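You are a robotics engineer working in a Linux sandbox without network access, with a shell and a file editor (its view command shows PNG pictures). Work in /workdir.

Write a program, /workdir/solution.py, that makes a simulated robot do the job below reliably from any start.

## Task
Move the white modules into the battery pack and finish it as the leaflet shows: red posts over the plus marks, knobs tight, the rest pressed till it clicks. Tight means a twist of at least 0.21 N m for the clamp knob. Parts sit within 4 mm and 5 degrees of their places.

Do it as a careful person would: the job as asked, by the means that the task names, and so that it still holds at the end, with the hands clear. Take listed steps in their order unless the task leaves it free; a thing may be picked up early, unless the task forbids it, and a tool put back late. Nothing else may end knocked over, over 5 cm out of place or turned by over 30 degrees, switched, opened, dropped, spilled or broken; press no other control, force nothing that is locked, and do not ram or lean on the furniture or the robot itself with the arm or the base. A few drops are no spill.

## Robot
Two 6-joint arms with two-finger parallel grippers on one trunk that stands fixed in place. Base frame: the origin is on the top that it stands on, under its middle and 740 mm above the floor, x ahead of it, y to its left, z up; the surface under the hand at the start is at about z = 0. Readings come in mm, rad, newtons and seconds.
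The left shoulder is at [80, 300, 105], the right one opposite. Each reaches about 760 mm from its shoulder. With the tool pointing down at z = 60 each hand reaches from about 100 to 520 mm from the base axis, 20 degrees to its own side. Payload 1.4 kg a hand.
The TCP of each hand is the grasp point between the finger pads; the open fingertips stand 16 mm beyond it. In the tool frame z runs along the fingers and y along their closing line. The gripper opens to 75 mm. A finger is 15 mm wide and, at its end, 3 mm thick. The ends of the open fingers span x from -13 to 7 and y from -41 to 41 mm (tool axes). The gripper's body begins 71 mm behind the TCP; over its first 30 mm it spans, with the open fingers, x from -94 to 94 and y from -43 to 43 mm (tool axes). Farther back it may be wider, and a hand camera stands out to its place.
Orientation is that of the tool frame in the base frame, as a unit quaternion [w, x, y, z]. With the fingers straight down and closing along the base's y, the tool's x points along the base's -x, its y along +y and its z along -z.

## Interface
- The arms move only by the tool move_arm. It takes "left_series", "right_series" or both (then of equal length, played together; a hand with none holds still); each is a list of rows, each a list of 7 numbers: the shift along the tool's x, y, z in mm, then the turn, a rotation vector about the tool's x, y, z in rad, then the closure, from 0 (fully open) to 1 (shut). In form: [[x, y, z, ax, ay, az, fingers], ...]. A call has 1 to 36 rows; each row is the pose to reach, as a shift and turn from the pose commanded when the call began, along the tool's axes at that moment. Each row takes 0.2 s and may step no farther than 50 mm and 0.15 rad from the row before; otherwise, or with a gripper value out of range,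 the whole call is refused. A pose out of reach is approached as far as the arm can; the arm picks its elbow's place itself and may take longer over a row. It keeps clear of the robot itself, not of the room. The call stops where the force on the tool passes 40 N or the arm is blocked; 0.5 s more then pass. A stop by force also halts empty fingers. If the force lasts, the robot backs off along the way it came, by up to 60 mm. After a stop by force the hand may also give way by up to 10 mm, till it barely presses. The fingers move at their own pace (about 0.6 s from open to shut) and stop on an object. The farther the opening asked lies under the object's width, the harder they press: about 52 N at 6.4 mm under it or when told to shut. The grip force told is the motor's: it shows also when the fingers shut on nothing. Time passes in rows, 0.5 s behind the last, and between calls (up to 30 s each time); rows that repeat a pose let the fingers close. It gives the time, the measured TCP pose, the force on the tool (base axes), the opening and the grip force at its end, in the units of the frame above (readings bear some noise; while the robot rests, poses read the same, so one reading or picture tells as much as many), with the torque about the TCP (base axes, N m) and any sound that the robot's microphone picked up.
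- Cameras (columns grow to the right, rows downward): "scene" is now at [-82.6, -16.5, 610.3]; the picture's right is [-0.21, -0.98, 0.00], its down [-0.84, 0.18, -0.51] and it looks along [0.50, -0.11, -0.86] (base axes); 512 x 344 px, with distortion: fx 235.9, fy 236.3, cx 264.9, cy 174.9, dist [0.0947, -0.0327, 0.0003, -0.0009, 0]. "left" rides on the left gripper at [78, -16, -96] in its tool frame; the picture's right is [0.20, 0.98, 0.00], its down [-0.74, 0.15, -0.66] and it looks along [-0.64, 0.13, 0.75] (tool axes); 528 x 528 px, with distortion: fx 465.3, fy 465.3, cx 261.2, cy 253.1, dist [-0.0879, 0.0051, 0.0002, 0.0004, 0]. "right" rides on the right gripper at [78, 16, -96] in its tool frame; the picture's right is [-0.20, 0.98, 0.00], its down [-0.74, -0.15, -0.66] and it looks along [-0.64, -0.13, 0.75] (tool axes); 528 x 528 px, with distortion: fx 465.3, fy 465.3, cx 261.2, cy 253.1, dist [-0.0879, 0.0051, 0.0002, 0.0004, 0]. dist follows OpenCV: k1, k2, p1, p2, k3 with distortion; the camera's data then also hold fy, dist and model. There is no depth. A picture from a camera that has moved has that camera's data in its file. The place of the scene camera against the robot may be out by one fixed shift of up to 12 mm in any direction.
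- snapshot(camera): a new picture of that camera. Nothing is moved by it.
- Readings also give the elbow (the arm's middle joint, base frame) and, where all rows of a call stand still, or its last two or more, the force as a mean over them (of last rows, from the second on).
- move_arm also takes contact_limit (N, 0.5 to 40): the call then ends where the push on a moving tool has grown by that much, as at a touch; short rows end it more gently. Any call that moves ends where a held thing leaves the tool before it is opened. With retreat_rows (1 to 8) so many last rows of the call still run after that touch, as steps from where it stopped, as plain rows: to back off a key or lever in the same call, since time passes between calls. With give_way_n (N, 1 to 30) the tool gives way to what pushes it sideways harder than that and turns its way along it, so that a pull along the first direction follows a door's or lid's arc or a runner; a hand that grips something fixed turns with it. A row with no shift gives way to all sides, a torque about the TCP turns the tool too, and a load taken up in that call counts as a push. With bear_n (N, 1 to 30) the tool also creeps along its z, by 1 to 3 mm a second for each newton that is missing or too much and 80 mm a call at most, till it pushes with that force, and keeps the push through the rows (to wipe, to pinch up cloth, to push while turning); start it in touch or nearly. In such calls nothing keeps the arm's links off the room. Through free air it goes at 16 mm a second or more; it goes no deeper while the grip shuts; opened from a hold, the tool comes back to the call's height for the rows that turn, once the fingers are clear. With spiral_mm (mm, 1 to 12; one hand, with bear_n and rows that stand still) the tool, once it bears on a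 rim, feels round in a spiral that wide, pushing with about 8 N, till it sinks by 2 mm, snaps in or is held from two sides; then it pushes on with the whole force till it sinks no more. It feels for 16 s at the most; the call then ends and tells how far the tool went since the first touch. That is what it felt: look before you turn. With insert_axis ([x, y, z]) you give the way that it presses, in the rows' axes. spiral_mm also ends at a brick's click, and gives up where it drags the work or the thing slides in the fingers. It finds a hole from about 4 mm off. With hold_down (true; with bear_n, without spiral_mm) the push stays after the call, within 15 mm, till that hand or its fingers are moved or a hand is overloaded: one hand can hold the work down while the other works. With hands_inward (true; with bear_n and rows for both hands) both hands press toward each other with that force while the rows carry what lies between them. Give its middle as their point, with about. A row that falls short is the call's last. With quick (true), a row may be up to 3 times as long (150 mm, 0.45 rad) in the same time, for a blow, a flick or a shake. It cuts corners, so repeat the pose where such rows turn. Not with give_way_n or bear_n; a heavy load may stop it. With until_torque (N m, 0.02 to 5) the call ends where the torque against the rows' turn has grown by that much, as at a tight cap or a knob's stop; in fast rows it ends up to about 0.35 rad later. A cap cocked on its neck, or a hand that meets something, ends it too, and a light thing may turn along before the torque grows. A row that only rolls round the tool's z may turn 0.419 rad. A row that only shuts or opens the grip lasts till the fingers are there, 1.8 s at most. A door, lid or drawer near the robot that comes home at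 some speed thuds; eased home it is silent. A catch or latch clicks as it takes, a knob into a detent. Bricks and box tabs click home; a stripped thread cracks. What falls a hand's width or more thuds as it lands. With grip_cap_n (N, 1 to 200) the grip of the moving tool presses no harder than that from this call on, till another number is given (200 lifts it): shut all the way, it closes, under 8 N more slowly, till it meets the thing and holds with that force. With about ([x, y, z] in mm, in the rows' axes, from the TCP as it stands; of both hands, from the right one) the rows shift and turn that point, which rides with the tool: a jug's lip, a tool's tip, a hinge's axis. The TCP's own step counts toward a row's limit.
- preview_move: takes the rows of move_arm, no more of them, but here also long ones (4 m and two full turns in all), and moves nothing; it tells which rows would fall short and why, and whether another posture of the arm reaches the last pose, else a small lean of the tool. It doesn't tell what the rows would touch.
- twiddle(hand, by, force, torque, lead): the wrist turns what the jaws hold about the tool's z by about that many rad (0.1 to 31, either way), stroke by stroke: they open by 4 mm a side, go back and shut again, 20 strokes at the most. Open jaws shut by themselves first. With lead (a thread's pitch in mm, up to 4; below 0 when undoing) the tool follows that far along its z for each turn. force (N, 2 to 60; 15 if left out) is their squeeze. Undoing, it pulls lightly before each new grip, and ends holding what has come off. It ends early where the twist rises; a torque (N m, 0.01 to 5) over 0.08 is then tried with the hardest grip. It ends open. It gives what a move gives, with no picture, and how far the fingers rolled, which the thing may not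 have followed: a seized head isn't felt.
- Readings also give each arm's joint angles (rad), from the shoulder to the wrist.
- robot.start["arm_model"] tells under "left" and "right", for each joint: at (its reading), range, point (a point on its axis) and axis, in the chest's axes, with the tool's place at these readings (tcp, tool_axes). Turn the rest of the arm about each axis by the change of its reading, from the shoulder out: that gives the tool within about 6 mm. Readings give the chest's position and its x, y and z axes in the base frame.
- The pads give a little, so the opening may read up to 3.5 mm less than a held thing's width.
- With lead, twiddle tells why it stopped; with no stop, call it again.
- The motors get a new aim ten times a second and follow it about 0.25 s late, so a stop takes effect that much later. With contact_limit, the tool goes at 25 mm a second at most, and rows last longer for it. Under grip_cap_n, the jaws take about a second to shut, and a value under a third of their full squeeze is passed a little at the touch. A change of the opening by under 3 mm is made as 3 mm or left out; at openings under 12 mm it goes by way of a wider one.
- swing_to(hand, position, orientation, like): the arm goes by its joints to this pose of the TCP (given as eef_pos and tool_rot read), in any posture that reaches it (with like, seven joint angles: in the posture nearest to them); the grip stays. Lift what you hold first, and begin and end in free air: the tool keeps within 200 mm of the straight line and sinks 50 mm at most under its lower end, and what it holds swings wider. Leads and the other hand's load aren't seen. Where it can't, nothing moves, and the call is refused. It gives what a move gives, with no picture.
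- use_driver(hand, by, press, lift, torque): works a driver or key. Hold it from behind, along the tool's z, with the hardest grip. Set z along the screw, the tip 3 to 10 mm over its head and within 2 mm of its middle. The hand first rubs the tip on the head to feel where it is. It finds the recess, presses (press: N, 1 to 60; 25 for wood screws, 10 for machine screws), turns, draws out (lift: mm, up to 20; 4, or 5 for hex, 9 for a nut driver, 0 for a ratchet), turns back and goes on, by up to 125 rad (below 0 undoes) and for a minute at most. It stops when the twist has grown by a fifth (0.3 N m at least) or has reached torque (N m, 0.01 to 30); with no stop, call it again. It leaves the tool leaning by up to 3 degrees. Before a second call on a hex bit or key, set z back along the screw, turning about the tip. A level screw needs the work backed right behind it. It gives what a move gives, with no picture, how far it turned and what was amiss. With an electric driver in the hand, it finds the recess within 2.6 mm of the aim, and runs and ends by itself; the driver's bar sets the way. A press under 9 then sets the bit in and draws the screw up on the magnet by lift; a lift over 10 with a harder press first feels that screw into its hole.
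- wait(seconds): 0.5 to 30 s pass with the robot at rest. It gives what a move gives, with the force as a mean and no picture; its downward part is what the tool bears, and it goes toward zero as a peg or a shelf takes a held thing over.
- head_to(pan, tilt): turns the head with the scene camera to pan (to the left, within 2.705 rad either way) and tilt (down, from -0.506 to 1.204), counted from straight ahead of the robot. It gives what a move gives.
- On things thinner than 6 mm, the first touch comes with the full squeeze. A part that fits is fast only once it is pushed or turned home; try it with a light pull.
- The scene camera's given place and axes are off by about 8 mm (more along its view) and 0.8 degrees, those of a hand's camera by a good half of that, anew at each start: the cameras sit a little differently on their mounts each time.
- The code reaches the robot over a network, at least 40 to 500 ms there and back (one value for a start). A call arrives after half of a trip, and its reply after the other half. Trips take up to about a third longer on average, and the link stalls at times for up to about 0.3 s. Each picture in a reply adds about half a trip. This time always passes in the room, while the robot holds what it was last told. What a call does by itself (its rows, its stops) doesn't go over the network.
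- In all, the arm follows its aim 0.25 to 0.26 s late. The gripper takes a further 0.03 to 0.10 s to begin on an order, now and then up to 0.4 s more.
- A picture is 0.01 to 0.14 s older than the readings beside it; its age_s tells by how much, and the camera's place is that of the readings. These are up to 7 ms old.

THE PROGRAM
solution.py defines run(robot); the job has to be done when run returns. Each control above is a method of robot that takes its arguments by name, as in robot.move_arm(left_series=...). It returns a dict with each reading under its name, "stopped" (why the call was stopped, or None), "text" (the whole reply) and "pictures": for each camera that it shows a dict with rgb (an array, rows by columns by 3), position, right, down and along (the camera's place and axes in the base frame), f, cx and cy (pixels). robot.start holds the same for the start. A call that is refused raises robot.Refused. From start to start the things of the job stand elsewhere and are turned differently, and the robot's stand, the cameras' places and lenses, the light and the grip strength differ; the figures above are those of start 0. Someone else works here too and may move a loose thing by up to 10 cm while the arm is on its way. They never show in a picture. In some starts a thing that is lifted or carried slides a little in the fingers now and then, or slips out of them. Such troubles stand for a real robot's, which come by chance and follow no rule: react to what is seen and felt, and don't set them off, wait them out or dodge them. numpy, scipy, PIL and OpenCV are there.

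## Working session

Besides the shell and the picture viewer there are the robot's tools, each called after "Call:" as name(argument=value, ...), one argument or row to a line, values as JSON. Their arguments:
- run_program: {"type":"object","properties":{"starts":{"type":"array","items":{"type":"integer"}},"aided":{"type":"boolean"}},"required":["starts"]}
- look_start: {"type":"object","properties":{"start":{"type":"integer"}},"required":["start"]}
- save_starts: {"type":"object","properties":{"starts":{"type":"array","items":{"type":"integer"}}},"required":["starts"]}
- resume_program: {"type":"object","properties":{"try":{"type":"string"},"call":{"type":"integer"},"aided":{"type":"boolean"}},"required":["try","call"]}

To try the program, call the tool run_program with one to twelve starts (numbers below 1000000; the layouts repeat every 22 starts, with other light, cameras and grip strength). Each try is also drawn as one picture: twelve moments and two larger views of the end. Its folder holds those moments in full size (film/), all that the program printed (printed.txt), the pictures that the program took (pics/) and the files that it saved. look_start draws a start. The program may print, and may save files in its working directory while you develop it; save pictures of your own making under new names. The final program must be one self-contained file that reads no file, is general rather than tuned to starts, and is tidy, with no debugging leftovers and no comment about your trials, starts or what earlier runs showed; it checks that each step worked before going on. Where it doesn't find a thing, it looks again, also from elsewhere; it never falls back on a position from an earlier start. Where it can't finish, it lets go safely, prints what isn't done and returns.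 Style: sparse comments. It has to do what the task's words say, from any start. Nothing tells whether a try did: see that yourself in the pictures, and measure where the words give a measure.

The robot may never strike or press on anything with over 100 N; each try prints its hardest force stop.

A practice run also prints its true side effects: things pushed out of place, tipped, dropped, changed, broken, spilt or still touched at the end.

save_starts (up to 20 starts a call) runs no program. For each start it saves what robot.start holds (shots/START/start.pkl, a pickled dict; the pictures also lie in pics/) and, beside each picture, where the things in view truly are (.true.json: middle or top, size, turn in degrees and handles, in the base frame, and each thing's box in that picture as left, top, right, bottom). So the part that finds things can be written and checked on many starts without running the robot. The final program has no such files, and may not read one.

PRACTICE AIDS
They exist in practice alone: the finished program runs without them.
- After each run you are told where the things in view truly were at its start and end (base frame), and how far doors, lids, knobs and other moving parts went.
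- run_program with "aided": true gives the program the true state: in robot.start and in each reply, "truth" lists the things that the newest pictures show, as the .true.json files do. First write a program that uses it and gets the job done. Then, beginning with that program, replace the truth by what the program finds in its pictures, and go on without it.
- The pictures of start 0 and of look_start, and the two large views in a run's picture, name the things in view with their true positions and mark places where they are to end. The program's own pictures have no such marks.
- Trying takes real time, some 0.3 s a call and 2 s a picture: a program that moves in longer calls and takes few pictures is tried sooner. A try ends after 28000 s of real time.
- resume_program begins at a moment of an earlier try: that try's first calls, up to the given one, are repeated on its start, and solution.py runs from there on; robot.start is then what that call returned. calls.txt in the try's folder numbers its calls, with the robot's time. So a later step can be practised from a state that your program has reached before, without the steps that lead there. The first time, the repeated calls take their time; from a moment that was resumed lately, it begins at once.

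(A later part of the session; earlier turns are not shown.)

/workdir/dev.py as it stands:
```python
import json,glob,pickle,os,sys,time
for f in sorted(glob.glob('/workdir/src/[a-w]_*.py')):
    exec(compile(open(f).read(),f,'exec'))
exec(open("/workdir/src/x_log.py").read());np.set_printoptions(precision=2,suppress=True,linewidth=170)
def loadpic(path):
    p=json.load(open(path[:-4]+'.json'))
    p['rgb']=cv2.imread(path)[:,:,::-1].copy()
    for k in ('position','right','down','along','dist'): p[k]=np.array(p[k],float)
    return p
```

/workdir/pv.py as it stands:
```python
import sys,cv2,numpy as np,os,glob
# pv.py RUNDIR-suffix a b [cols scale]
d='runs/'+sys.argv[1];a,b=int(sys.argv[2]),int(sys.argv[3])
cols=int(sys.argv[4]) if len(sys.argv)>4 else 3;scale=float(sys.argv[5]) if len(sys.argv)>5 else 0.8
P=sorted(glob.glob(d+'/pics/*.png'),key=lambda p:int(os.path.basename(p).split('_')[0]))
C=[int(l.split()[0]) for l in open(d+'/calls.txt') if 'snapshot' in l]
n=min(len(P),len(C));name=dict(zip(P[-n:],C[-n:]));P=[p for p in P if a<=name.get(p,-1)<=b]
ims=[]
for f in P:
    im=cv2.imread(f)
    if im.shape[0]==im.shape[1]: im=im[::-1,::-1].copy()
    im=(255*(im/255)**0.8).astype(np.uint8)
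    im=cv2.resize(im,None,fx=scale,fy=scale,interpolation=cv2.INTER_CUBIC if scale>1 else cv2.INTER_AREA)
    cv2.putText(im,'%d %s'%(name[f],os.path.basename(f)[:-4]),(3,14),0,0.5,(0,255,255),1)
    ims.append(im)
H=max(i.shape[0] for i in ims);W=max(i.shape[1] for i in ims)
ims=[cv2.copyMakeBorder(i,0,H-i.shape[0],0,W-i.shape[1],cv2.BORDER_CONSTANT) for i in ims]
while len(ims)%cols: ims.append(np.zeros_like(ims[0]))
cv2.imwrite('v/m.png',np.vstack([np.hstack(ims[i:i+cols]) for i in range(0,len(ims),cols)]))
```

View /workdir/v/m.png

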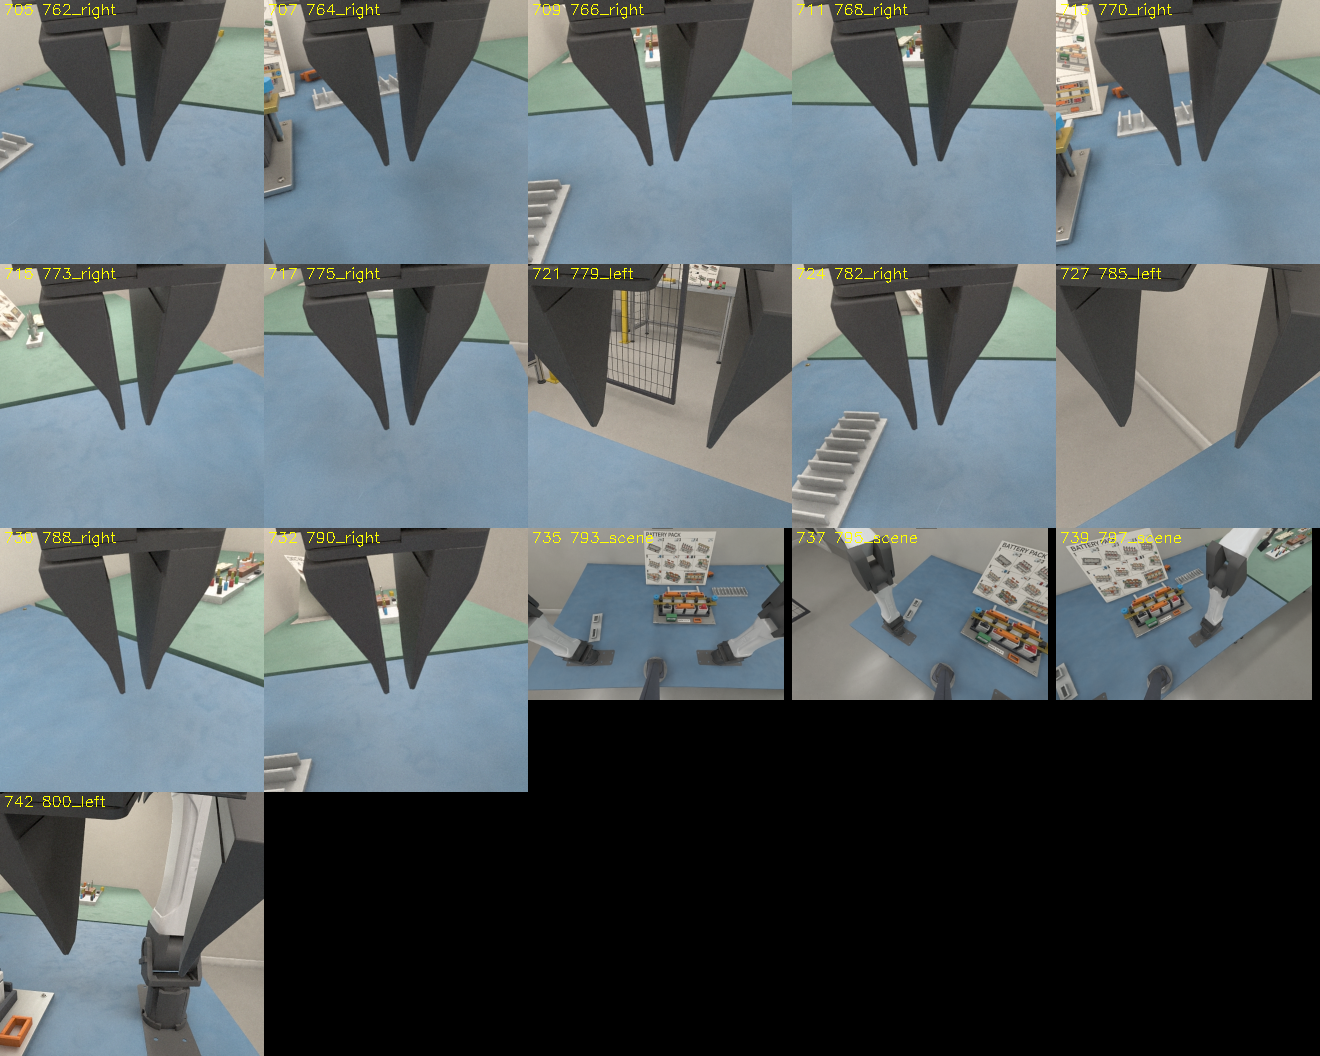

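```bash
cd /workdir; cat src/f_find.py
```

```text
# Finding things in a picture by their colours.

def rests_period(kind, rest):
    return kind.period if abs(rest[2, 2]) > 0.9 else 2 * math.pi


class Finder:
    def __init__(self, world, ground, eye, view):
        self.ground, self.eye, self.view = ground, eye, view
        self.lifts = {FRAME: (14, 0) if world.all(REST) else (14,), SPACER: (6, 0)}
        self.cell = 1 if eye == "scene" else 3
        columns, rows = np.meshgrid(np.arange(0, view.w, self.cell), np.arange(0, view.h, self.cell))
        self.uv = np.stack([columns, rows], -1).astype(np.float32)
        self.rays = view.rays(self.uv).reshape(-1, 3)
        self.camera = world.camera(eye)[0]
        self.near = np.zeros(columns.shape, np.float32)
        self.known = np.full(columns.shape, -1)
        self.cover(world.scene(eye))

    def cover(self, scene):
        near, colour, which = (v.reshape(self.near.shape) for v in cast(self.rays, self.camera, scene))
        hit = (which >= 0) & (near > self.near)
        self.near[hit], self.known[hit] = near[hit], colour[hit]

    def seeds(self, kind, most):
        """Middles of the patches of a kind's colour that nothing known accounts for."""
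        view, level = self.view, apply(kind.rests[0], kind.anchor)[2]
        ground = view.on_level(self.camera, self.uv, level)
        depth = (ground - self.camera[:3, 3]) @ self.camera[:3, 2]
        usable = self.ground.holds(ground) & (depth < (1200 if self.eye == "scene" else 620))
        taken = cv2.dilate((self.known >= 0).astype(np.uint8), np.ones((3, 3), np.uint8)) > 0
        like = (view.like(kind.colour) * view.valid)[::self.cell, ::self.cell] * usable * ~taken
        patch = min(kind.shape.radius * 0.35, 40) if kind not in (CHASSIS, MODULE) else 12
        size = patch * view.f[0] / np.median(depth[usable]) / self.cell if usable.any() else 1
        around = cv2.GaussianBlur(view.like(kind.colour)[::self.cell, ::self.cell].copy(), (0, 0), 3 * max(size, 1))
        like = cv2.GaussianBlur(like, (0, 0), max(size, 1)) - around * (kind.shape.radius < 60)
        reach = 2 * int(max(size, 1.5)) + 1
        rows, columns = np.nonzero((like >= cv2.dilate(like, np.ones((reach, reach), np.uint8))) & (like > 0.1))
        order = np.argsort(-like[rows, columns])[:most]
        return ground[rows[order], columns[order]]

    def match(self, kind, poses, slide):
        """The best of these poses, each shifted in the picture by up to slide (mm): its score and the pose."""
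        view, camera, shape = self.view, self.camera, kind.shape
        into = inv(camera)
        middle = apply(into @ poses[0], shape.middle)
        corners = np.vstack([apply(into @ T, shape.hull) for T in poses])
        if corners[:, 2].min() < 40:
            return -1.0, poses[0]
        uv = view.project(corners)
        step = max(shape.radius * view.f[0] / middle[2] / (30 if shape.radius > 100 else 17), 0.7)
        pad = int(slide * view.f[0] / middle[2] / step) + 1
        low, count = uv.min(0) - (3 + pad) * step, np.minimum(np.ptp(uv, axis=0) / step, 150).astype(int) + 7 + 2 * pad
        grid = low + step * np.stack(np.meshgrid(np.arange(count[0]), np.arange(count[1])), -1)
        hidden = lookup(self.near, grid / self.cell)
        shown = lookup(view.valid, grid) * (hidden < 1 / (middle[2] + 0.2 * shape.radius))
        table = lookup(view.like("table"), grid)
        inside = {c: shown * ((lookup(view.like(c), grid) if c != ANY else 0.7 - 0.7 * table) * 1.3 - 0.3 - 0.7 * table)
                  for c in np.unique(shape.colours)}
        main = np.bincount(shape.colours, [np.prod(np.sort(np.ptp(s.corners, axis=0))[1:]) for s in shape.solids]).argmax()
        around = shown * (hidden == 0) * (table - (lookup(view.like(main), grid) if main != ANY else 0))
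        inner = grid[pad:-pad, pad:-pad]
        rays, best = view.rays(inner).reshape(-1, 3), (-1.0, poses[0])
        for T in poses:
            M = inv(T) @ camera
            near, solid = (v.reshape(inner.shape[:2]) for v in shape.cast(M[:3, 3], rays @ M[:3, :3].T))
            body = near > 0
            ring = (cv2.dilate(body.astype(np.uint8), np.ones((5, 5), np.uint8)) > 0) & ~body
            total, weights = 0.0, 1e-6
            for evidence, mask in [(around, ring)] + [(inside[c], body & (shape.colours[solid] == c)) for c in inside]:
                if mask.any():
                    weight = math.sqrt(mask.sum())
                    total = total + cv2.matchTemplate(evidence.astype(np.float32), mask.astype(np.float32), cv2.TM_CCORR) / weight
                    weights += weight
            if body.any() and total.max() / weights > best[0]:
                shift = (np.array(np.unravel_index(total.argmax(), total.shape))[::-1] - pad) * step
                centre = apply(T, shape.middle)
                there = view.on_level(camera, view.project(apply(into, centre)) + shift, centre[2])
                best = (float(total.max() / weights), shifted(T, there - centre))
        return best

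    def guess(self, kind, seed, rest):
        period = rests_period(kind, rest)
        stride = min(0.3, 14 / kind.shape.radius)
        yaws = np.linspace(0, period, math.ceil(period / stride), endpoint=False)
        anchor, eye = apply(rest, kind.anchor), self.camera[:3, 3]
        seed = eye + (seed - eye) * (anchor[2] - eye[2]) / (seed[2] - eye[2])
        poses = [flat(*seed[:2], yaw) @ pose((-anchor[0], -anchor[1], 0)) @ rest for yaw in yaws]
        score, T = self.match(kind, poses, 20 if kind in (CHASSIS, MODULE) else 0.7 * kind.shape.radius)
        if score > 0.1:
            centre = pose(apply(T, kind.shape.middle) * (1, 1, 0))
            turns = np.linspace(-1, 1, 7) * min(stride, period / 2) if period > 0.1 else [0]
            score, T = self.match(kind, [centre @ flat(0, 0, a) @ inv(centre) @ T for a in turns], 0.12 * kind.shape.radius)
        return score, T

    def leaflet(self):
        """The leaflet's pose by its lower edge: paper behind it, table before it and beside its ends."""
        def strip(x0, x1, y0, y1):
            return np.array([(x, y, 0) for x in np.linspace(x0, x1, 9) for y in (y0, y1)])

        view, into = self.view, inv(self.camera)
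        taken = cv2.dilate((self.known >= 0).astype(np.float32), np.ones((3, 3), np.uint8))
        paper, table = view.like("paper") * view.valid * (1 - taken), np.maximum(view.like("table") * view.valid, 0.7 * taken)
        parts = ((paper, strip(-200, 200, 5, 14)), (table, strip(-200, 200, -14, -7)), (table, strip(224, 250, -4, 12)),
                 (table, strip(-250, -224, -4, 12)), (paper, strip(170, 200, 5, 14)), (paper, strip(-200, -170, 5, 14)),
                 (1 - table, strip(-190, 190, 50, 110)))
        places = np.stack(np.meshgrid(np.arange(330, 740, 4), np.arange(-520, 521, 8), 0), -1).reshape(-1, 1, 3)
        best = (0.0, None)
        for yaw in np.arange(-0.5, 0.51, 0.04) - math.pi / 2:
            score, left = np.ones(len(places)), np.arange(len(places))
            for evidence, points in parts:
                uv = view.project(apply(into, places[left] + points @ rz(yaw).T))
                score[left] *= 0.15 + 0.85 * lookup(evidence, uv).mean(1)
                left = left[score[left] > max(best[0], 0.02)]
            if len(left):
                k = left[score[left].argmax()]
                best = (float(score[k]), flat(*places[k, 0, :2], yaw))
        return best

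    def guesses(self, kind, least, fallen):
        if kind is LEAFLET:
            found = [self.leaflet()] if self.eye == "scene" else []
        else:
            rests = [shifted(rest, (0, 0, lift)) for rest in kind.rests for lift in self.lifts.get(kind, (0,))]
            found = [self.guess(kind, seed, rest) for seed in self.seeds(kind, 6 + kind.count) for rest in rests + kind.falls * fallen]
        return [guess for guess in found if guess[0] > least]


class Glimpse:
    """What a close view shows of a part's colours where nothing known has them."""

    def __init__(self, finder, shape):
        self.view, self.camera, self.near, self.cell, self.shape = finder.view, finder.camera, finder.near.copy(), finder.cell, shape
        self.uv, known = finder.uv.reshape(-1, 2), finder.known.ravel()
        expected = np.where(known >= 0, known, np.where(finder.ground.holds(self.view.on_level(self.camera, self.uv, 0)), TABLE, ANY))
        usual = np.where(expected == ANY, 0.85, np.maximum(self.view.likes(expected, self.uv), 0.3)).astype(np.float32)
        self.novelty = {c: ((self.view.likes(np.full(len(usual), c), self.uv) - usual) * lookup(self.view.valid, self.uv)).reshape(self.near.shape)
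                        for c in np.unique(shape.skin[2])}

    def places(self, rng, R):
        """For each turn, a middle at which some point of the part would lie in line with a new patch of its colour."""
        points, _, colours = self.shape.skin
        weight = np.ravel([cv2.GaussianBlur(e.clip(0), (0, 0), 2) ** 3 + 1e-9 for e in self.novelty.values()]).reshape(len(self.novelty), -1)
        weight = (weight / np.sqrt(weight.sum(1, keepdims=True))).astype(float)
        colour, cell = np.divmod(rng.choice(weight.size, len(R), p=weight.ravel() / weight.sum()), weight.shape[1])
        counts = np.unique(colours, return_counts=True)[1]
        k = np.argsort(colours)[(np.cumsum(counts) - counts)[colour] + rng.integers(0, counts[colour])]
        offsets = np.einsum("nij,nj->ni", R, points[k])
        return self.view.on_level(self.camera, self.uv[cell], rng.uniform(5, 100, (len(R), 1)) + offsets[:, 2:]) - offsets

    def explained(self, R, centres):
        """For many turns and middles of the part: how much of it would show, weighted by its fit and plain."""
        points, normals, colours = self.shape.skin
        R = (R.transpose(0, 2, 1) @ self.camera[:3, :3]).astype(np.float32)
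        Q = points @ R + apply(inv(self.camera), centres).astype(np.float32)[:, None]
        depth, uv = np.maximum(Q[..., 2], 60), self.view.project(Q)
        area = np.maximum(-np.sum(normals @ R * Q, axis=2), 0) / depth * (300 / depth) ** 2
        area *= (lookup(self.near, uv / self.cell) < 1 / (depth - 4)) * lookup(self.view.valid, uv)
        fit = sum(np.sum(area[:, colours == c] * lookup(e, uv[:, colours == c] / self.cell), axis=1) for c, e in self.novelty.items())
        return np.array([fit, area.sum(1)]) / len(points)


def settled(shape, R, centres, relief):
    """Lets a shape sink onto the relief from many turns and middles; gives these as they come to rest."""
    slopes = np.stack(np.meshgrid(*[np.arange(-2, 3, dtype=np.float32)] * 2), -1).reshape(-1, 2)
    for step in (0.2, 0.07, 0.025):
        P = shape.skin[0][:150] @ R.transpose(0, 2, 1).astype(np.float32)
        need = relief(P[..., :2] + centres[:, None, :2]) - P[..., 2]
        heights = (need[:, None] - step * slopes @ P[..., :2].transpose(0, 2, 1)).max(2)
        a, b = step * slopes[(heights + step * np.abs(slopes).sum(1)).argmin(1)].T
        R = Rotation.from_rotvec(np.column_stack([np.arctan(b), -np.arctan(a), 0 * a])).as_matrix() @ R
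    return R, np.column_stack([centres[:, :2], heights.min(1)])


def perches(kind, glimpses, relief, rng):
    """Guesses for a part that has dropped onto other things: poses in which it could rest there, bred by their fit."""
    shape, rests = kind.shape, np.array(kind.rests + kind.falls)[:, :3, :3]
    way = rng.integers(0, len(rests), 12000)
    R = Rotation.from_euler("z", rng.uniform(0, 2 * math.pi, (len(way), 1))).as_matrix() @ rests[way]
    centres = np.vstack([glimpse.places(rng, share) for glimpse, share in zip(glimpses, np.array_split(R, len(glimpses)))])
    for age, scale in enumerate(0.2 * 0.8 ** np.arange(11)):
        if age < 6:
            R, centres = settled(shape, R, centres, relief)
        fit, area = sum(glimpse.explained(R, centres) for glimpse in glimpses)
        order = np.argsort(10 * (centres[:, 2] > 125) - fit)
        best = [order[way[order] == k][:int(2000 * scale) // len(rests)] for k in range(len(rests))]
        guesses = [(float(fit[k] / max(area[k], 0.5)), pose(centres[k], R[k]) @ pose(-shape.middle)) for k, *_ in best if fit[k] > 0.6 * fit.max()]
        R, centres, way = (np.concatenate([values[np.concatenate(best)]] * 8) for values in (R, centres, way))
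        noise = rng.normal(size=(len(way), 6)) * scale * (np.arange(len(way)) >= len(way) // 8)[:, None]
        R, centres = Rotation.from_rotvec(noise[:, 3:] * (age > 4, age > 4, 2)).as_matrix() @ R, centres + shape.radius * noise[:, :3]
    return guesses


class Ground:
    """Where the table has been seen, in cells of 10 mm."""

    def __init__(self):
        self.points = np.stack(np.meshgrid(np.arange(-150, 851, 10.0), np.arange(-950, 951, 10.0), 0.0), -1)[:, :, 0]
        self.table = np.zeros(self.points.shape[:2], bool)
        self.bare, self.outline = self.table.copy(), self.table.astype(np.uint8)

    def under(self, scene):
        mask = np.zeros(self.table.shape, np.uint8)
        for shape, T in scene:
            for solid in shape.solids if shape is TRUNK else [shape]:
                cells = (apply(T, solid.corners) - self.points[0, 0])[:, :2] / 10
                cv2.fillConvexPoly(mask, cv2.convexHull(np.round(cells).astype(np.int32)), 1)
        return mask

    def note(self, view, camera, scene):
        Q = apply(inv(camera), self.points)
        bare = (Q[..., 2] > 50) & (Q[..., 2] < 1200) & (lookup(view.like("table") * view.valid, view.project(Q)) > 0.6)
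        self.bare |= bare
        self.table |= bare | (cv2.dilate(self.under(scene), np.ones((3, 3), np.uint8)) > 0)
        cells = cv2.findNonZero(cv2.morphologyEx(self.table.astype(np.uint8), cv2.MORPH_OPEN, np.ones((5, 5), np.uint8)))
        if cells is not None:
            cv2.fillConvexPoly(self.outline, cv2.convexHull(cells), 1)

    def holds(self, P):
        return lookup(cv2.erode(self.outline, np.ones((3, 3), np.uint8)), (P - self.points[0, 0])[..., :2] / 10) > 0

    def relief(self, scene):
        """A function that gives the height of the scene at places on the table."""
        low, high, far = self.points[0, 0, :2], self.points[-1, -1, :2], 30000.0
        grid = np.stack(np.meshgrid(*(np.arange(a, b, 2.5) for a, b in zip(low, high)), far), -1)[:, :, 0]
        near = cast(grid.reshape(-1, 3) * (1, -1, 1) / far, pose((0, 0, far), rx(math.pi)), scene)[0]
        heights = (far - 1 / near).reshape(grid.shape[:2]).astype(np.float32)
        return lambda P: lookup(heights, (P - low) / 2.5)

    def near(self, point, reach):
        return np.exp(-np.sum((self.points - point)[..., :2] ** 2, axis=-1) / reach ** 2)

    def room(self, obstacles):
        free = cv2.morphologyEx(self.table.astype(np.uint8), cv2.MORPH_CLOSE, np.ones((2, 2), np.uint8)) & ~self.under(obstacles)
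        return 10 * cv2.distanceTransform(free, cv2.DIST_L2, 5)

    def unexplained(self, scene):
        """For each cell, how much table about it has neither been seen bare nor lies by something known."""
        known = cv2.dilate(self.under(scene), np.ones((3, 3), np.uint8))
        open_cells = cv2.erode(self.outline, np.ones((5, 5), np.uint8)) & ~known & ~self.bare
        return cv2.GaussianBlur(open_cells.astype(np.float32), (0, 0), 3)


LARGE = (CHASSIS, FRAME, MODULE, FULL_RACK)
SEARCH_ORDER = ((CHASSIS,), (FRAME, MODULE, FULL_RACK), (LEAFLET,), (LINK, PLUG, MONITOR, KNOB), (STAND,), (SPACER, RED_CAP, BLACK_CAP))


class Eyes:
    def __init__(self, robot, world):
        self.robot, self.world, self.ground = robot, world, Ground()
        self.tables, self.leads = {eye: [] for eye in world.at}, []
        self.last_seen, self.lost, self.glimpses = {}, set(), {}

    def view_of(self, eye, picture):
        colour, share = table_colour(picture["rgb"])
        if share > 0.12:
            self.tables[eye].append(colour)
        view = View(picture, np.median(self.tables[eye], axis=0) if self.tables[eye] else colour)
        self.world.aim(eye, view)
        return view

    def take(self, eye):
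        return self.view_of(eye, self.robot.snapshot(camera=eye)["pictures"][eye])

    def lose(self, thing, fallen=True):
        if thing in self.world.things:
            self.world.remove(thing)
        self.last_seen[thing.kind], self.glimpses[thing.kind] = thing.T[:3, 3], []
        self.lost |= {thing.kind} if fallen else set()
        self.ground.bare &= self.ground.near(thing.T[:3, 3], 170) < 0.37

    def drop_guesses(self):
        """Forgets what rests on the head's camera as it was before the hands' cameras corrected it."""
        self.leads, self.ground.bare[:] = [], False
        for leaflet in self.world.all(LEAFLET):
            self.world.remove(leaflet)

    def lacks(self, kind):
        if kind in (FULL_RACK, SPACER) and bool(self.world.all(RACK)) != (kind is SPACER):
            return False
        return len(self.world.all(kind)) < kind.count

    def missing(self):
        return [kind for group in SEARCH_ORDER for kind in group if self.lacks(kind)]

    def shown(self, eye, view, thing):
        """The share of a thing that should show in a picture, and how much of that shows bare table instead."""
        camera, T = self.world.camera(eye)[0], self.world.where(thing)
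        Q = apply(inv(camera) @ T, thing.shape.hull)
        uv = view.project(Q)
        if Q[:, 2].max() < 30 or np.any(uv.max(0) < 0) or np.any(uv.min(0) > (view.w, view.h)):
            return 0.0, 0.0
        low, high = np.maximum(uv.min(0), -300), np.minimum(uv.max(0), 830)
        uv = np.stack(np.meshgrid(*np.linspace(low, high, 22).T), -1).reshape(-1, 2)
        uv = uv[cast(view.rays(uv), camera, [(thing.shape, T)])[2] == 0]
        if not len(uv):
            return 0.0, 0.0
        free = (cast(view.rays(uv), camera, self.world.scene(eye))[2] == self.world.things.index(thing)) * lookup(view.valid, uv)
        return float(free.mean()), float(free @ lookup(view.like("table"), uv) / (free.sum() + 1))

    def in_range(self, eye, things, farthest):
        camera, order = self.world.camera(eye)[0], []
        for thing in things:
            x, y, z = apply(inv(camera) @ self.world.where(thing), thing.shape.middle)
            if z < farthest + thing.shape.radius and max(abs(x), abs(y)) < (1.15 if eye == "scene" else 0.6) * z + 1.3 * thing.shape.radius:
                order.append(thing)
        return sorted(order, key=lambda t: KINDS.index(t.kind))

    def track(self, eye, view, things, farthest=520):
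        """Fits the things that are in range; gives those that fit."""
        return [t for t in self.in_range(eye, things, farthest) if self.world.fit(eye, view, t)]

    def look(self, eye, view=None):
        """Takes in a picture: known things are fitted, those that have gone are dropped, missing ones are sought."""
        view, world = view or self.take(eye), self.world
        farthest = 520 if eye in HANDS else 1100
        known = [t for t in world.things if t.kind is not LEAFLET and not t.hand]
        fitted = self.track(eye, view, known, farthest)
        for thing in self.in_range(eye, known, farthest):
            if thing in fitted:
                thing.support = min(thing.support + (eye in HANDS), 3)
            elif thing.loose or thing.kind is STAND:
                share, bare = self.shown(eye, view, thing)
                thing.support -= eye in HANDS and share > 0.6
                if share > 0.5 and bare > 0.55:
                    self.lose(thing)
                elif thing.support < 0:
                    dbg('DISPROVED', thing, thing.T[:3, 3]) #dbg
                    self.lose(thing, fallen=False)
        self.ground.note(view, world.camera(eye)[0], [(t.shape, t.T) for t in world.things if not t.hand])
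        fitted += self.discover(eye, view)
        for thing in fitted if eye in HANDS else ():
            if thing.kind is STAND:
                self.orient(eye, view, thing)
        return fitted

    def merit(self, eye, view, thing, T):
        """How well a thing's edges would fit a picture at that pose; nothing is taken in."""
        state, P = self.world.state(), self.world.P.copy()
        thing.T = T
        merit = self.world.fit(eye, view, thing, spread(3, 3), 0.2) or 0.0
        self.world.set_state(state)
        self.world.P = P
        return merit

    def orient(self, eye, view, stand):
        """The stand's ends look much alike, so every close view has a vote on which is which."""
        turned = stand.T @ flat(0, 0, math.pi)
        stand.votes += self.merit(eye, view, stand, stand.T) - self.merit(eye, view, stand, turned)
        if stand.votes < 0:
            dbg('stand votes %.2f' % stand.votes) #dbg
            stand.T, stand.votes = turned, -stand.votes

    def find_ends(self, eye, view, frame):
        """The frame's long edges fit wherever it lies along them, so its ends are sought by their colour."""
        x, shifts, camera = fan(280, 4), fan(96, 4), self.world.camera(eye)[0]
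        Q = apply(inv(camera) @ self.world.where(frame), np.stack(np.meshgrid(x, (-21, 0, 21), 8), -1).reshape(-1, 3))
        uv, others = view.project(Q), [entry for entry in self.world.scene(eye) if entry[0] is not frame.shape]
        steep = -Q @ camera[2, :3] > 0.55 * np.linalg.norm(Q, axis=1)
        free = (cast(view.rays(uv), camera, others)[0] * Q[:, 2] < 1.01) * lookup(view.valid, uv) * (Q[:, 2] > 40) * steep
        brass = (free * lookup(view.like("brass") - np.maximum(view.like("table"), view.like("dark")), uv)).reshape(3, -1)
        off = np.abs(x - shifts[:, None])
        scores = (off < 176) @ (brass[0] + brass[2]) + (np.abs(off - STUD) < 16) @ brass[1] - 0.04 * np.abs(shifts)
        dbg('ends %.0f gain %.1f' % (shifts[scores.argmax()], scores.max() - scores[len(shifts) // 2])) #dbg
        if scores.max() > scores[len(shifts) // 2] + 5:
            frame.T = frame.T @ pose((shifts[scores.argmax()], 0, 0))
            self.world.loosen(frame.at, spread(5 * np.abs(frame.T[:3, 0]), 0))
            self.world.fit(eye, view, frame)

    def is_upended(self, eye, view, thing):
        """Whether a fallen link or cap has turned out to be the other way up; only the holes in its foot tell."""
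        M, circle = inv(self.world.camera(eye)[0]) @ self.world.where(thing), np.array([rz(a)[0] for a in np.arange(12) * math.pi / 6])
        facing = -unit(apply(M, thing.shape.middle)) @ M[:3, 2]
        for x in thing.kind.holes if thing.dropped and abs(facing) > 0.4 else ():
            uv = view.project(apply(M, np.array([2.5 * circle, 7.3 * circle]) + (x, 0, thing.shape.high[2] * (facing > 0))))
            which = cast(view.rays(uv).reshape(-1, 3), self.world.camera(eye)[0], self.world.scene(eye))[2].reshape(2, -1)
            free = (which == self.world.things.index(thing)) & (lookup(view.valid, uv) > 0.99)
            if free.sum(1).min() > 7:
                light, sat = ([np.median(ring[used]) for ring, used in zip(lookup(image, uv), free)] for image in (view.light, view.sat))
                hollow = light[0] < light[1] - 0.12 and sat[0] > 0.4 * sat[1] - 0.1
                thing.votes += abs(facing) * (1 if hollow == (facing < 0) else -1)
                dbg('holes facing %.2f light %.2f %.2f sat %.2f %.2f votes %.2f' % (facing, *light, *sat, thing.votes)) #dbg
        upended = thing.votes < 0
        if upended:
            thing.T, thing.votes, thing.fallen = thing.T @ pose(2 * thing.shape.middle, rx(math.pi)), -thing.votes, True
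        return upended

    def merit_of_guess(self, eye, view, kind, T, doubt):
        thing = self.world.add(kind, T, doubt)
        merit = self.merit(eye, view, thing, T)
        self.world.remove(thing)
        return merit

    def rating(self, eye, view, score, T, kind):
        """How likely a guess is: by its colours, from near by also by its edges, and less so if it has the part fallen over."""
        if eye in HANDS and score > 0.25 and kind.falls:
            score += 1.3 * self.merit_of_guess(eye, view, kind, T, LYING)
        return score - 0.12 * kind.has_fallen(T)

    def discover(self, eye, view):
        finder, found = Finder(self.world, self.ground, eye, view) if self.missing() else None, []
        for group in SEARCH_ORDER:
            guesses = [(*guess, kind) for kind in group if self.lacks(kind) for guess in finder.guesses(kind, 0.15, kind in self.lost)]
            for score, T, kind in sorted(guesses, key=lambda guess: -self.rating(eye, view, *guess)):
                if self.lacks(kind) and (kind is LEAFLET or self.is_vacant(kind, T)):
                    plain = score > 0.25 if eye in HANDS or kind is LEAFLET else score > 0.42 and kind in LARGE
                    if kind is STAND:
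                        plain = plain and score > 0.5 and np.linalg.norm((T - finder.camera)[:3, 3]) < 420
                    new = self.confirm(eye, view, kind, T) if plain else []
                    if new:
                        finder.cover([(thing.shape, thing.T) for thing in new])
                    elif kind is not LEAFLET:
                        self.leads.append((kind, T, score))
                    found += new
        for kind in (kind for kind in self.missing() if kind in self.lost and kind.mass and eye in HANDS):
            found += self.discover_perched(finder, kind)
        return found

    def discover_perched(self, finder, kind):
        glimpses = self.glimpses[kind] = self.glimpses.get(kind, [])[-5:] + [Glimpse(finder, kind.shape)]
        relief = self.ground.relief([(t.shape, t.T) for t in self.world.things if not t.hand] + [(TRUNK, np.eye(4))])
        guesses = [guess for guess in perches(kind, glimpses, relief, self.world.rng) if guess[0] > 0.08]
        for score, T in sorted(guesses, key=lambda guess: -guess[0] - self.merit_of_guess(finder.eye, finder.view, kind, guess[1], PERCHED))[:1]:
            new = self.confirm(finder.eye, finder.view, kind, T, PERCHED) if score > 0.2 else []
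            dbg('perched', kind.name, '%.2f' % score, apply(T, kind.shape.middle), T[2, :3], new) #dbg
            self.leads.append((kind, T, 2 * score))
            return new
        return []

    def is_vacant(self, kind, T, overlap=10.0, without=None):
        others = [(t.shape, t.T) for t in self.world.things if not t.hand and t.kind is not LEAFLET and t is not without]
        centre = apply(T, kind.shape.middle)[None]
        return all(gap_between(kind.shape, T, shape, at, 1) > -overlap and shape.distance(apply(inv(at), centre), 1) > 0
                   for shape, at in others + [(TRUNK, np.eye(4))])

    def confirm(self, eye, view, kind, T, doubt=None):
        """Adds a thing where its edges bear the guess out, with what belongs to it."""
        world = self.world
        thing = world.add(kind, T, doubt if doubt is not None else LYING if kind in (MONITOR, PLUG) or T[2, 2] < 0.9 else ON_TABLE)
        thing.fallen, thing.dropped = kind.has_fallen(T), kind in self.lost
        if kind is LEAFLET:
            return [thing]
        least = (0.5 if eye in HANDS else 0.35) + 0.03 * thing.fallen
        shows = self.shown(eye, view, thing)[0] > (0.4 if kind in LARGE else 0.6) + 0.15 * thing.fallen
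        if not shows or not world.fit(eye, view, thing, spread(3, 3), least) or not self.is_vacant(kind, thing.T, 4.5, thing):
            world.remove(thing)
            return []
        like, tight = world.place(thing), spread((1, 1, 0.1), (0.2, 0.2, 0.7))
        if kind is FULL_RACK:
            spacers = [world.add(SPACER, thing.T @ slot, tight, like) for slot in SLOTS]
            rack = world.add(RACK, thing.T, tight, world.place(thing))
            world.remove(thing)
            return spacers + [rack]
        if kind is FRAME and not world.all(REST):
            return [thing, world.add(REST, shifted(thing.T, (0, 0, -14)), 3 * tight, like)]
        return [thing]
```

```bash
cd /workdir; cat rp.py; python pv.py 045_start111 713 713 1 1.5; cp v/m.png v/a.png; python pv.py 045_start111 739 739 1 2; python - <<'E'
import cv2,numpy as np
a=cv2.imread('/workdir/v/a.png');b=cv2.imread('/workdir/v/m.png')
cv2.imwrite('/workdir/v/m.png',np.hstack([a[:500,:500],b[:500,300:]]))
E
```

```text
# rp.py RUN ck upto [calls to draw]: replays logged replies through the present code
import sys,os
exec(open('devw.py').read())
class Done(BaseException): pass
class Replay:
    class Refused(Exception): pass
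    def __init__(s,d,n,upto):
        s.d=d;s.calls=pickle.load(open(d+'/log.pkl','rb'))[1];s.upto=upto
        s.start={'pictures':{h:loadpic(d+'/pics/000_%s.png'%h) for h in HANDS}} if os.path.exists(d+'/pics/000_left.png') else None
        C=[l.split() for l in open(d+'/calls.txt') if l.split()[0].isdigit()]
        s.base=int(C[-1][0])-len(s.calls);s.n=n
        P=sorted(glob.glob(d+'/pics/*.png'),key=lambda p:int(os.path.basename(p).split('_')[0]))
        S=[s.base+i+1 for i,c in enumerate(s.calls) if c[0]=='snapshot'];s.pics=dict(zip(S,P[-len(S):]))
    def __getattr__(s,name):
        if name.startswith('__'): raise AttributeError(name)
        def f(**kw):
            s.hook(s.n)
            if s.n>=s.upto: raise Done()
            c=s.calls[s.n-s.base];s.n+=1
            if c[0]!=name: print('DIVERGED at',s.n,c[0],name);raise Done()
            r=dict(c[2])
            if name=='snapshot': r['pictures']={c[1]['camera']:loadpic(s.pics[s.n])};s.last=(s.n,c[1]['camera'])
            return r
        return f
def replay(run,ck,upto,draw=(),each=None,scale=1.2):
    d='runs/'+run;R=Replay(d,ck,upto);R.last=(0,None);job=load(d+'/ck_%d.pkl'%ck,R);ims=[]
    take=job.eyes.view_of
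    def view_of(eye,p): R.view=take(eye,p);return R.view
    job.eyes.view_of=view_of
    def hook(n):
        if each: each(n,job,R)
        if R.last[0]==n and n in draw:
            im=overlay(job.world,R.last[1],R.view,scale);cv2.putText(im,str(n),(3,14),0,0.5,(0,255,255),1);ims.append(im)
    R.hook=hook
    globals()['dbg']=lambda *a:print(R.n,*a)
    try: job.work()
    except Done: pass
    if ims: tile(ims,min(len(ims),2 if scale>1 else 3))
    return job
if sys.argv[0]=='rp.py':
    def each(n,job,R):
        c=R.calls[n-R.base-1];hand=next((h for h in HANDS if h+'_series' in c[1]),None)
        if hand: T=job.world.tool(hand);print(n,hand,len(c[1][hand+'_series']),'tool',T[:3,3],'z',T[:3,2]*10,'F',c[2][hand+'_contact_force'],'gap',c[2][hand+'_finger_gap'],'q',job.world.arms[hand].q/DEG)
        else: print(n,c[0])
    job=replay(sys.argv[1],int(sys.argv[2]),int(sys.argv[3]),[int(a) for a in sys.argv[4:]],each)
```

View /workdir/v/m.png

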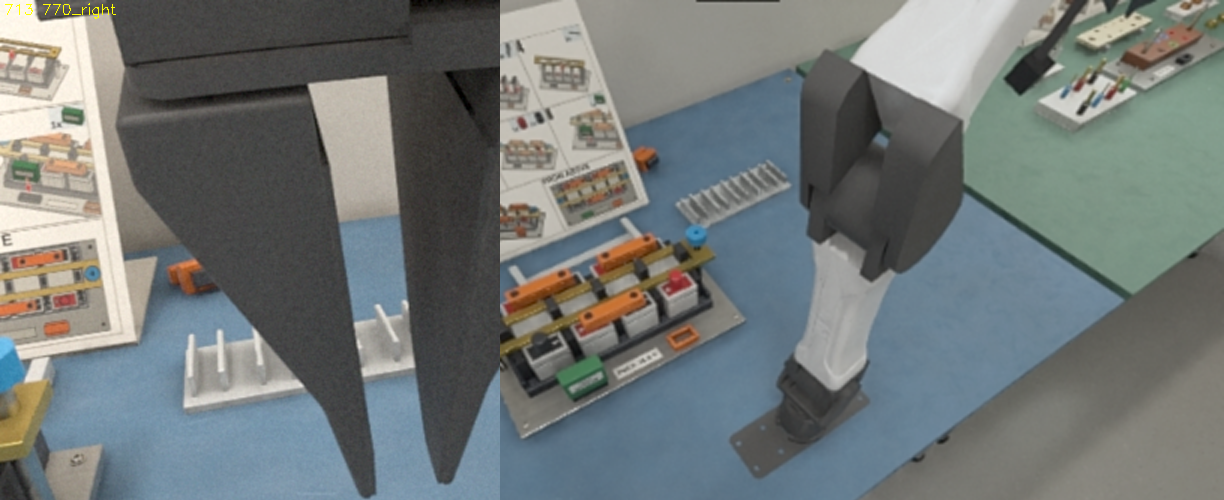

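```bash
cd /workdir; grep -l spiral_mm runs/*/solution.py *.py | head -20; cat src/e_world.py | sed -n 1,140p
```

```text
# What is believed about the arms' errors, the cameras and the things: one Kalman filter.

TOLD_MOUNT = {"left": pose((78.3, -16.15, -95.4), rot((-0.5997, -0.4876, 1.3035))),
              "right": pose((78.1, 16.2, -97.9), rot((-0.5147, -0.6328, 1.6893)))}
OFFSET, FLEX, PLAY, BASE, SLACK, MOUNT = (slice(6 * k, 6 * k + 6) for k in range(6))
ARM_MEAN = np.concatenate([np.zeros(6), np.array([0, 0.04, -0.04, 0.42, 0.55, 0]) * DEG,
                           np.array([-0.18, -0.05, 0, -0.07, -0.13, -0.09]) * DEG, spread((0, 0, -1.3), (0, -1, 0)), np.zeros(12)])
ARM_SD = np.concatenate([np.array([0.7, 0.7, 0.7, 2.4, 1.6, 3.2]) * DEG, np.array([0, 0.05, 0.06, 0.15, 0.15, 0]) * DEG,
                         np.full(6, 0.06 * DEG), spread((9, 4, 2.5), (0.4, 0.5, 0)), spread(0.35, 0.09), spread(3.5, 0.3)])
ON_TABLE = spread((60, 60, 0.15), (0.1, 0.1, 15))
LYING = spread((60, 60, 0.8), (2.5, 2.5, 15))
PERCHED = spread((8, 8, 5), 9)


class Thing:
    def __init__(self, kind, T, at):
        self.kind, self.shape, self.T, self.at = kind, kind.shape, T, at
        self.hand, self.width = None, 0.0
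        self.loose, self.fallen, self.dropped = kind.mass > 0, False, False
        self.support = self.setbacks = self.unseen = self.votes = 0

    def __repr__(self):
        return self.kind.name


class Posture:
    """An arm as it is read: its joints, the way each moved last, the finger gap and the force that it exerts."""

    def __init__(self, hand):
        self.hand, self.q, self.way, self.gap, self.push = hand, np.zeros(6), np.zeros(6), 75.0, np.zeros(6)
        self.held = None
        self.seen_at = None

    def weight(self, frames):
        torque = own_weight(frames)
        if self.held:
            centre = apply(frames[-1] @ self.held.T, self.held.shape.middle)
            torque = torque + torque_of(frames, centre, np.array([0, 0, -9.81 * self.held.kind.mass]))
        return torque


class World:
    def __init__(self):
        self.arms = {hand: Posture(hand) for hand in HANDS}
        self.at = {"left": slice(0, 36), "right": slice(36, 72), "scene": slice(72, 78)}
        self.x = np.concatenate([ARM_MEAN, ARM_MEAN, np.zeros(6)])
        self.x[self.at["right"]][MOUNT][2] = 2.5
        self.P = np.diag(np.concatenate([ARM_SD, ARM_SD, spread(10, 0.7)]) ** 2)
        self.head, self.things, self.spare = None, [], []
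        self.rng = np.random.default_rng(0)

    def all(self, kind):
        return [thing for thing in self.things if thing.kind is kind]

    def add(self, kind, T, sd, like=None):
        if not self.spare:
            self.spare.append(slice(len(self.P), len(self.P) + 6))
            self.P = np.pad(self.P, (0, 6))
        thing = Thing(kind, T, self.spare.pop())
        self.things.append(thing)
        self.define(thing, T, sd, like)
        return thing

    def remove(self, thing):
        self.things.remove(thing)
        self.spare.append(thing.at)

    def define(self, thing, T, sd, like=None):
        """Sets a thing's pose anew; like, a pose and its derivatives, is what it stands or hangs on."""
        thing.T = T
        J = np.zeros((6, len(self.P)))
        if like is not None:
            J[:, :like[1].shape[1]] = lever(T[:3, 3] - like[0][:3, 3]) @ like[1]
        JP = J @ self.P
        self.P[thing.at], self.P[:, thing.at] = JP, JP.T
        self.P[thing.at, thing.at] = JP @ J.T + np.diag(sd ** 2)

    def loosen(self, at, sd, arm=np.zeros(3)):
        self.P[at, at] += lever(arm) @ np.diag(sd ** 2) @ lever(arm).T

    def shake(self, things, shift):
        """Allows for things having slid by that much on the table, all together."""
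        J = np.zeros((len(self.P), 6))
        for thing in things:
            J[thing.at] = lever(thing.T[:3, 3] - things[0].T[:3, 3]) * spread((shift, shift, 0), (0, 0, shift / 4))
        self.P += J @ J.T

    def attach(self, thing, hand, grasp):
        """Hands a thing over to the fingers, which centre it and square it up as they shut."""
        (T, JT), (W, JW) = self.tool(hand, True), self.place(thing)
        kept = np.array([1, 0, 1, 0, 1, 0])
        off = kept * difference(inv(T) @ W @ grasp.T, np.eye(4))
        J = kept[:, None] * (both_turned(T).T @ (lever(T[:3, 3] - W[:3, 3]) @ JW - JT))
        thing.hand, thing.width, self.arms[hand].held = hand, grasp.width, thing
        thing.setbacks = thing.unseen = 0
        self.define(thing, nudged(np.eye(4), off) @ inv(grasp.T), np.zeros(6), (np.eye(4), J))
        self.loosen(thing.at, spread((0.6, 0.4, 0.6), (0.7, 1.5, 0.7)), thing.T[:3, 3])

    def detach(self, thing, T, sd, like):
        self.arms[thing.hand].held, thing.hand = None, None
        self.define(thing, T, sd, like)

    def arm_pose(self, hand, q, way, derivatives=False):
        x, arm = self.x[self.at[hand]], self.arms[hand]
        weight = arm.weight(chain(hand, q)) - arm.push
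        frames = chain(hand, q + x[OFFSET] + x[FLEX] * weight + x[PLAY] * way)
        foot = pose(arm_foot(hand))
        base = nudged(foot, x[BASE]) @ inv(foot)
        T = nudged(base @ frames[-1], x[SLACK])
        if not derivatives:
            return T
        J, joints = np.zeros((6, len(self.P))), both_turned(base) @ jacobian(frames)
        J[:, self.at[hand]][:, :30] = np.hstack([joints, joints * weight, joints * way, lever(T[:3, 3] - foot[:3, 3]), np.eye(6)])
        return T, J

    def tool(self, hand, derivatives=False):
        return self.arm_pose(hand, self.arms[hand].q, self.arms[hand].way, derivatives)

    def joints_for(self, hand, T, way):
        """The readings at which the tool truly stands at T."""
        q = within_limits(self.rough_joints(hand, T)[0])
        for _ in range(2):
            q = reach(hand, T @ inv(self.arm_pose(hand, q, way)) @ fk(hand, q))
        return q

    def rough_joints(self, hand, tools):
        """Roughly the readings for one or many poses of the tool, and how far they stay inside the arm's limits."""
        x, foot = self.x[self.at[hand]], pose(arm_foot(hand))
        return ik(hand, foot @ inv(nudged(foot, x[BASE])) @ tools, x[OFFSET])

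    def links(self, hand, q):
        return chain(hand, q + self.x[self.at[hand]][OFFSET])

    def riding(self, hand, local, at):
        T, J = self.tool(hand, True)
        J = lever(T[:3, :3] @ local[:3, 3]) @ J
        J[:, at] += both_turned(T)
        return T @ local, J
```

```bash
cd /workdir; export OMP_NUM_THREADS=1 OPENBLAS_NUM_THREADS=1; python rp.py 045_start115 747 768 751 752 764 767 2>&1 | cut -c1-200 | tail -40; ls v | head -30
```

```text
747 put service plug [ 75. -94.  12.] lean 11 [195.8  -82.45  11.74]
747 snapshot
748 left 36 tool [193.44 -80.52  94.72] z [ 0.31 -1.77 -9.84] F [-0.1, 1.5, 0.5] gap 15.2 q [-70.26  29.7   72.03  68.9    3.44   5.52]
749 left 1 tool [194.75 -79.9   94.82] z [ 0.29 -1.75 -9.84] F [-0.5, 2.1, -2.4] gap 15.2 q [-70.03  29.78  71.84  69.12   3.52   5.59]
750 snapshot
751 left 6 tool [194.93 -80.8   83.87] z [ 0.33 -1.77 -9.84] F [-0.3, 0.1, -1.4] gap 15.2 q [-70.17  29.79  74.2   66.6    3.29   5.53]
752 snapshot
753 left 6 tool [194.96 -79.89  79.9 ] z [ 0.32 -1.76 -9.84] F [0.1, 1.0, -1.1] gap 15.2 q [-70.17  29.74  75.25  65.75   3.25   5.54]
754 over [0.2 0.1 11.4 | -0.1 0.0 -0.0] down [-1.6 -0.9 5.0 | 0.0 0.3 -0.1] []
754 left 6 tool [193.55 -78.76  73.81] z [ 0.33 -1.71 -9.85] F [1.8, -1.3, 11.2] gap 15.2 q [-70.38  29.77  76.74  64.61   3.06   5.44]
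755 press 8 [194.36 -78.24  73.95] []
755 left 4 tool [194.38 -78.45  74.47] z [ 0.33 -1.75 -9.84] F [0.9, -3.7, 11.5] gap 15.2 q [-70.23  29.55  77.04  64.37   3.11   5.49]
756 press 12 [194.68 -77.94  74.02] []
756 left 3 tool [194.73 -78.16  74.54] z [ 0.37 -1.79 -9.83] F [0.0, 0.2, 14.0] gap 15.2 q [-70.22  29.27  77.58  63.92   2.99   5.51]
757 press 16 [194.43 -77.65  74.08] []
757 left 3 tool [194.47 -77.9   74.6 ] z [ 0.39 -1.84 -9.82] F [1.3, -2.7, 18.0] gap 15.2 q [-70.25  28.88  78.28  63.36   2.96   5.48]
758 press 20 [194.39 -76.88  73.32] []
758 left 3 tool [194.43 -77.1   73.83] z [ 0.39 -1.86 -9.82] F [0.7, -3.3, 22.0] gap 15.2 q [-70.21  28.67  78.9   62.96   2.97   5.51]
759 press 24 [194.45 -76.    72.63] []
759 left 3 tool [194.48 -76.18  73.13] z [ 0.39 -1.85 -9.82] F [0.3, -3.2, 26.2] gap 15.2 q [-70.18  28.6   79.27  62.81   2.94   5.56]
760 press 28 [194.21 -76.36  69.94] []
760 left 3 tool [194.   -75.    66.74] z [ 0.39 -1.76 -9.84] F [2.2, -0.6, 28.0] gap 15.2 q [-70.26  28.59  80.02  61.98   2.87   5.57]
761 left 9 tool [194.5  -77.41  73.16] z [ 0.39 -1.93 -9.8 ] F [0.8, -1.4, 4.9] gap 15.2 q [-70.16  28.05  79.3   62.22   3.19   5.59]
762 left 4 tool [194.69 -77.3   73.87] z [ 0.38 -1.95 -9.8 ] F [0.3, -0.7, -0.7] gap 15.2 q [-70.08  27.97  79.25  62.28   3.29   5.5 ]
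763 left 1 tool [194.28 -77.42  73.88] z [ 0.41 -1.95 -9.8 ] F [0.7, 1.6, -0.8] gap 37.2 q [-70.21  27.92  79.32  62.22   3.12   5.54]
764 left 8 tool [192.12 -71.31 108.14] z [ 0.41 -1.98 -9.79] F [-0.6, -0.1, 0.0] gap 37.2 q [-70.09  26.08  74.33  68.9    3.18   5.65]
765 snapshot
766 left 8 tool [196.59 -79.34 106.36] z [ 0.03 -1.98 -9.8 ] F [0.5, -0.2, -0.9] gap 0.0 q [-70.2   28.64  70.85  70.52   5.23  16.33]
767 sees True 0.56 [0.6 -3.6 -0.5 | 2.9 0.2 0.2]
767 snapshot
768 left 7 tool [196.94 -90.31  91.39] z [ 0.01 -2.01 -9.8 ] F [1.1, -1.1, -0.1] gap 0.0 q [-70.66  30.96  70.78  68.13   5.39  16.17]
a.png
all1.png
all2.png
b.png
c.png
drift_start22_left.pkl
drift_start22_right.pkl
drift_start24_left.pkl
drift_start24_right.pkl
drift_start36_left.pkl
drift_start36_right.pkl
drift_start3_left.pkl
drift_start3_right.pkl
frame.png
link.png
m.png
m1.png
m2.png
m3.png
m4.png
m5.png
module.png
monitor.png
plug.png
s0.png
s1.png
```

```bash
cd /workdir; grep -n "def tile" -A8 devw.py dev.py | head -20; ls -t v | head -3
```

```text
devw.py:18:def tile(ims,cols,out='v/m.png'):
devw.py-19-    ims=list(ims);H=max(i.shape[0] for i in ims);Wd=max(i.shape[1] for i in ims)
devw.py-20-    ims=[cv2.copyMakeBorder(i,0,H-i.shape[0],0,Wd-i.shape[1],cv2.BORDER_CONSTANT) for i in ims]
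devw.py-21-    while len(ims)%cols: ims.append(np.zeros_like(ims[0]))
devw.py-22-    cv2.imwrite(out,np.vstack([np.hstack(ims[i:i+cols]) for i in range(0,len(ims),cols)]))
devw.py-23-KN={'pack chassis':CHASSIS,'pack module':MODULE,'cooling spacer':SPACER,'clamp frame':FRAME,'clamp knob':KNOB,'busbar link':LINK}
devw.py-24-def truth_pose(t):
devw.py-25-    T=flat(*t['centre'][:2],t['yaw']*DEG,t['foot_top_z'][0])
devw.py-26-    return T@pose((0,24,0)) if t['name']=='pack chassis' else T
m.png
a.png
b.png
```

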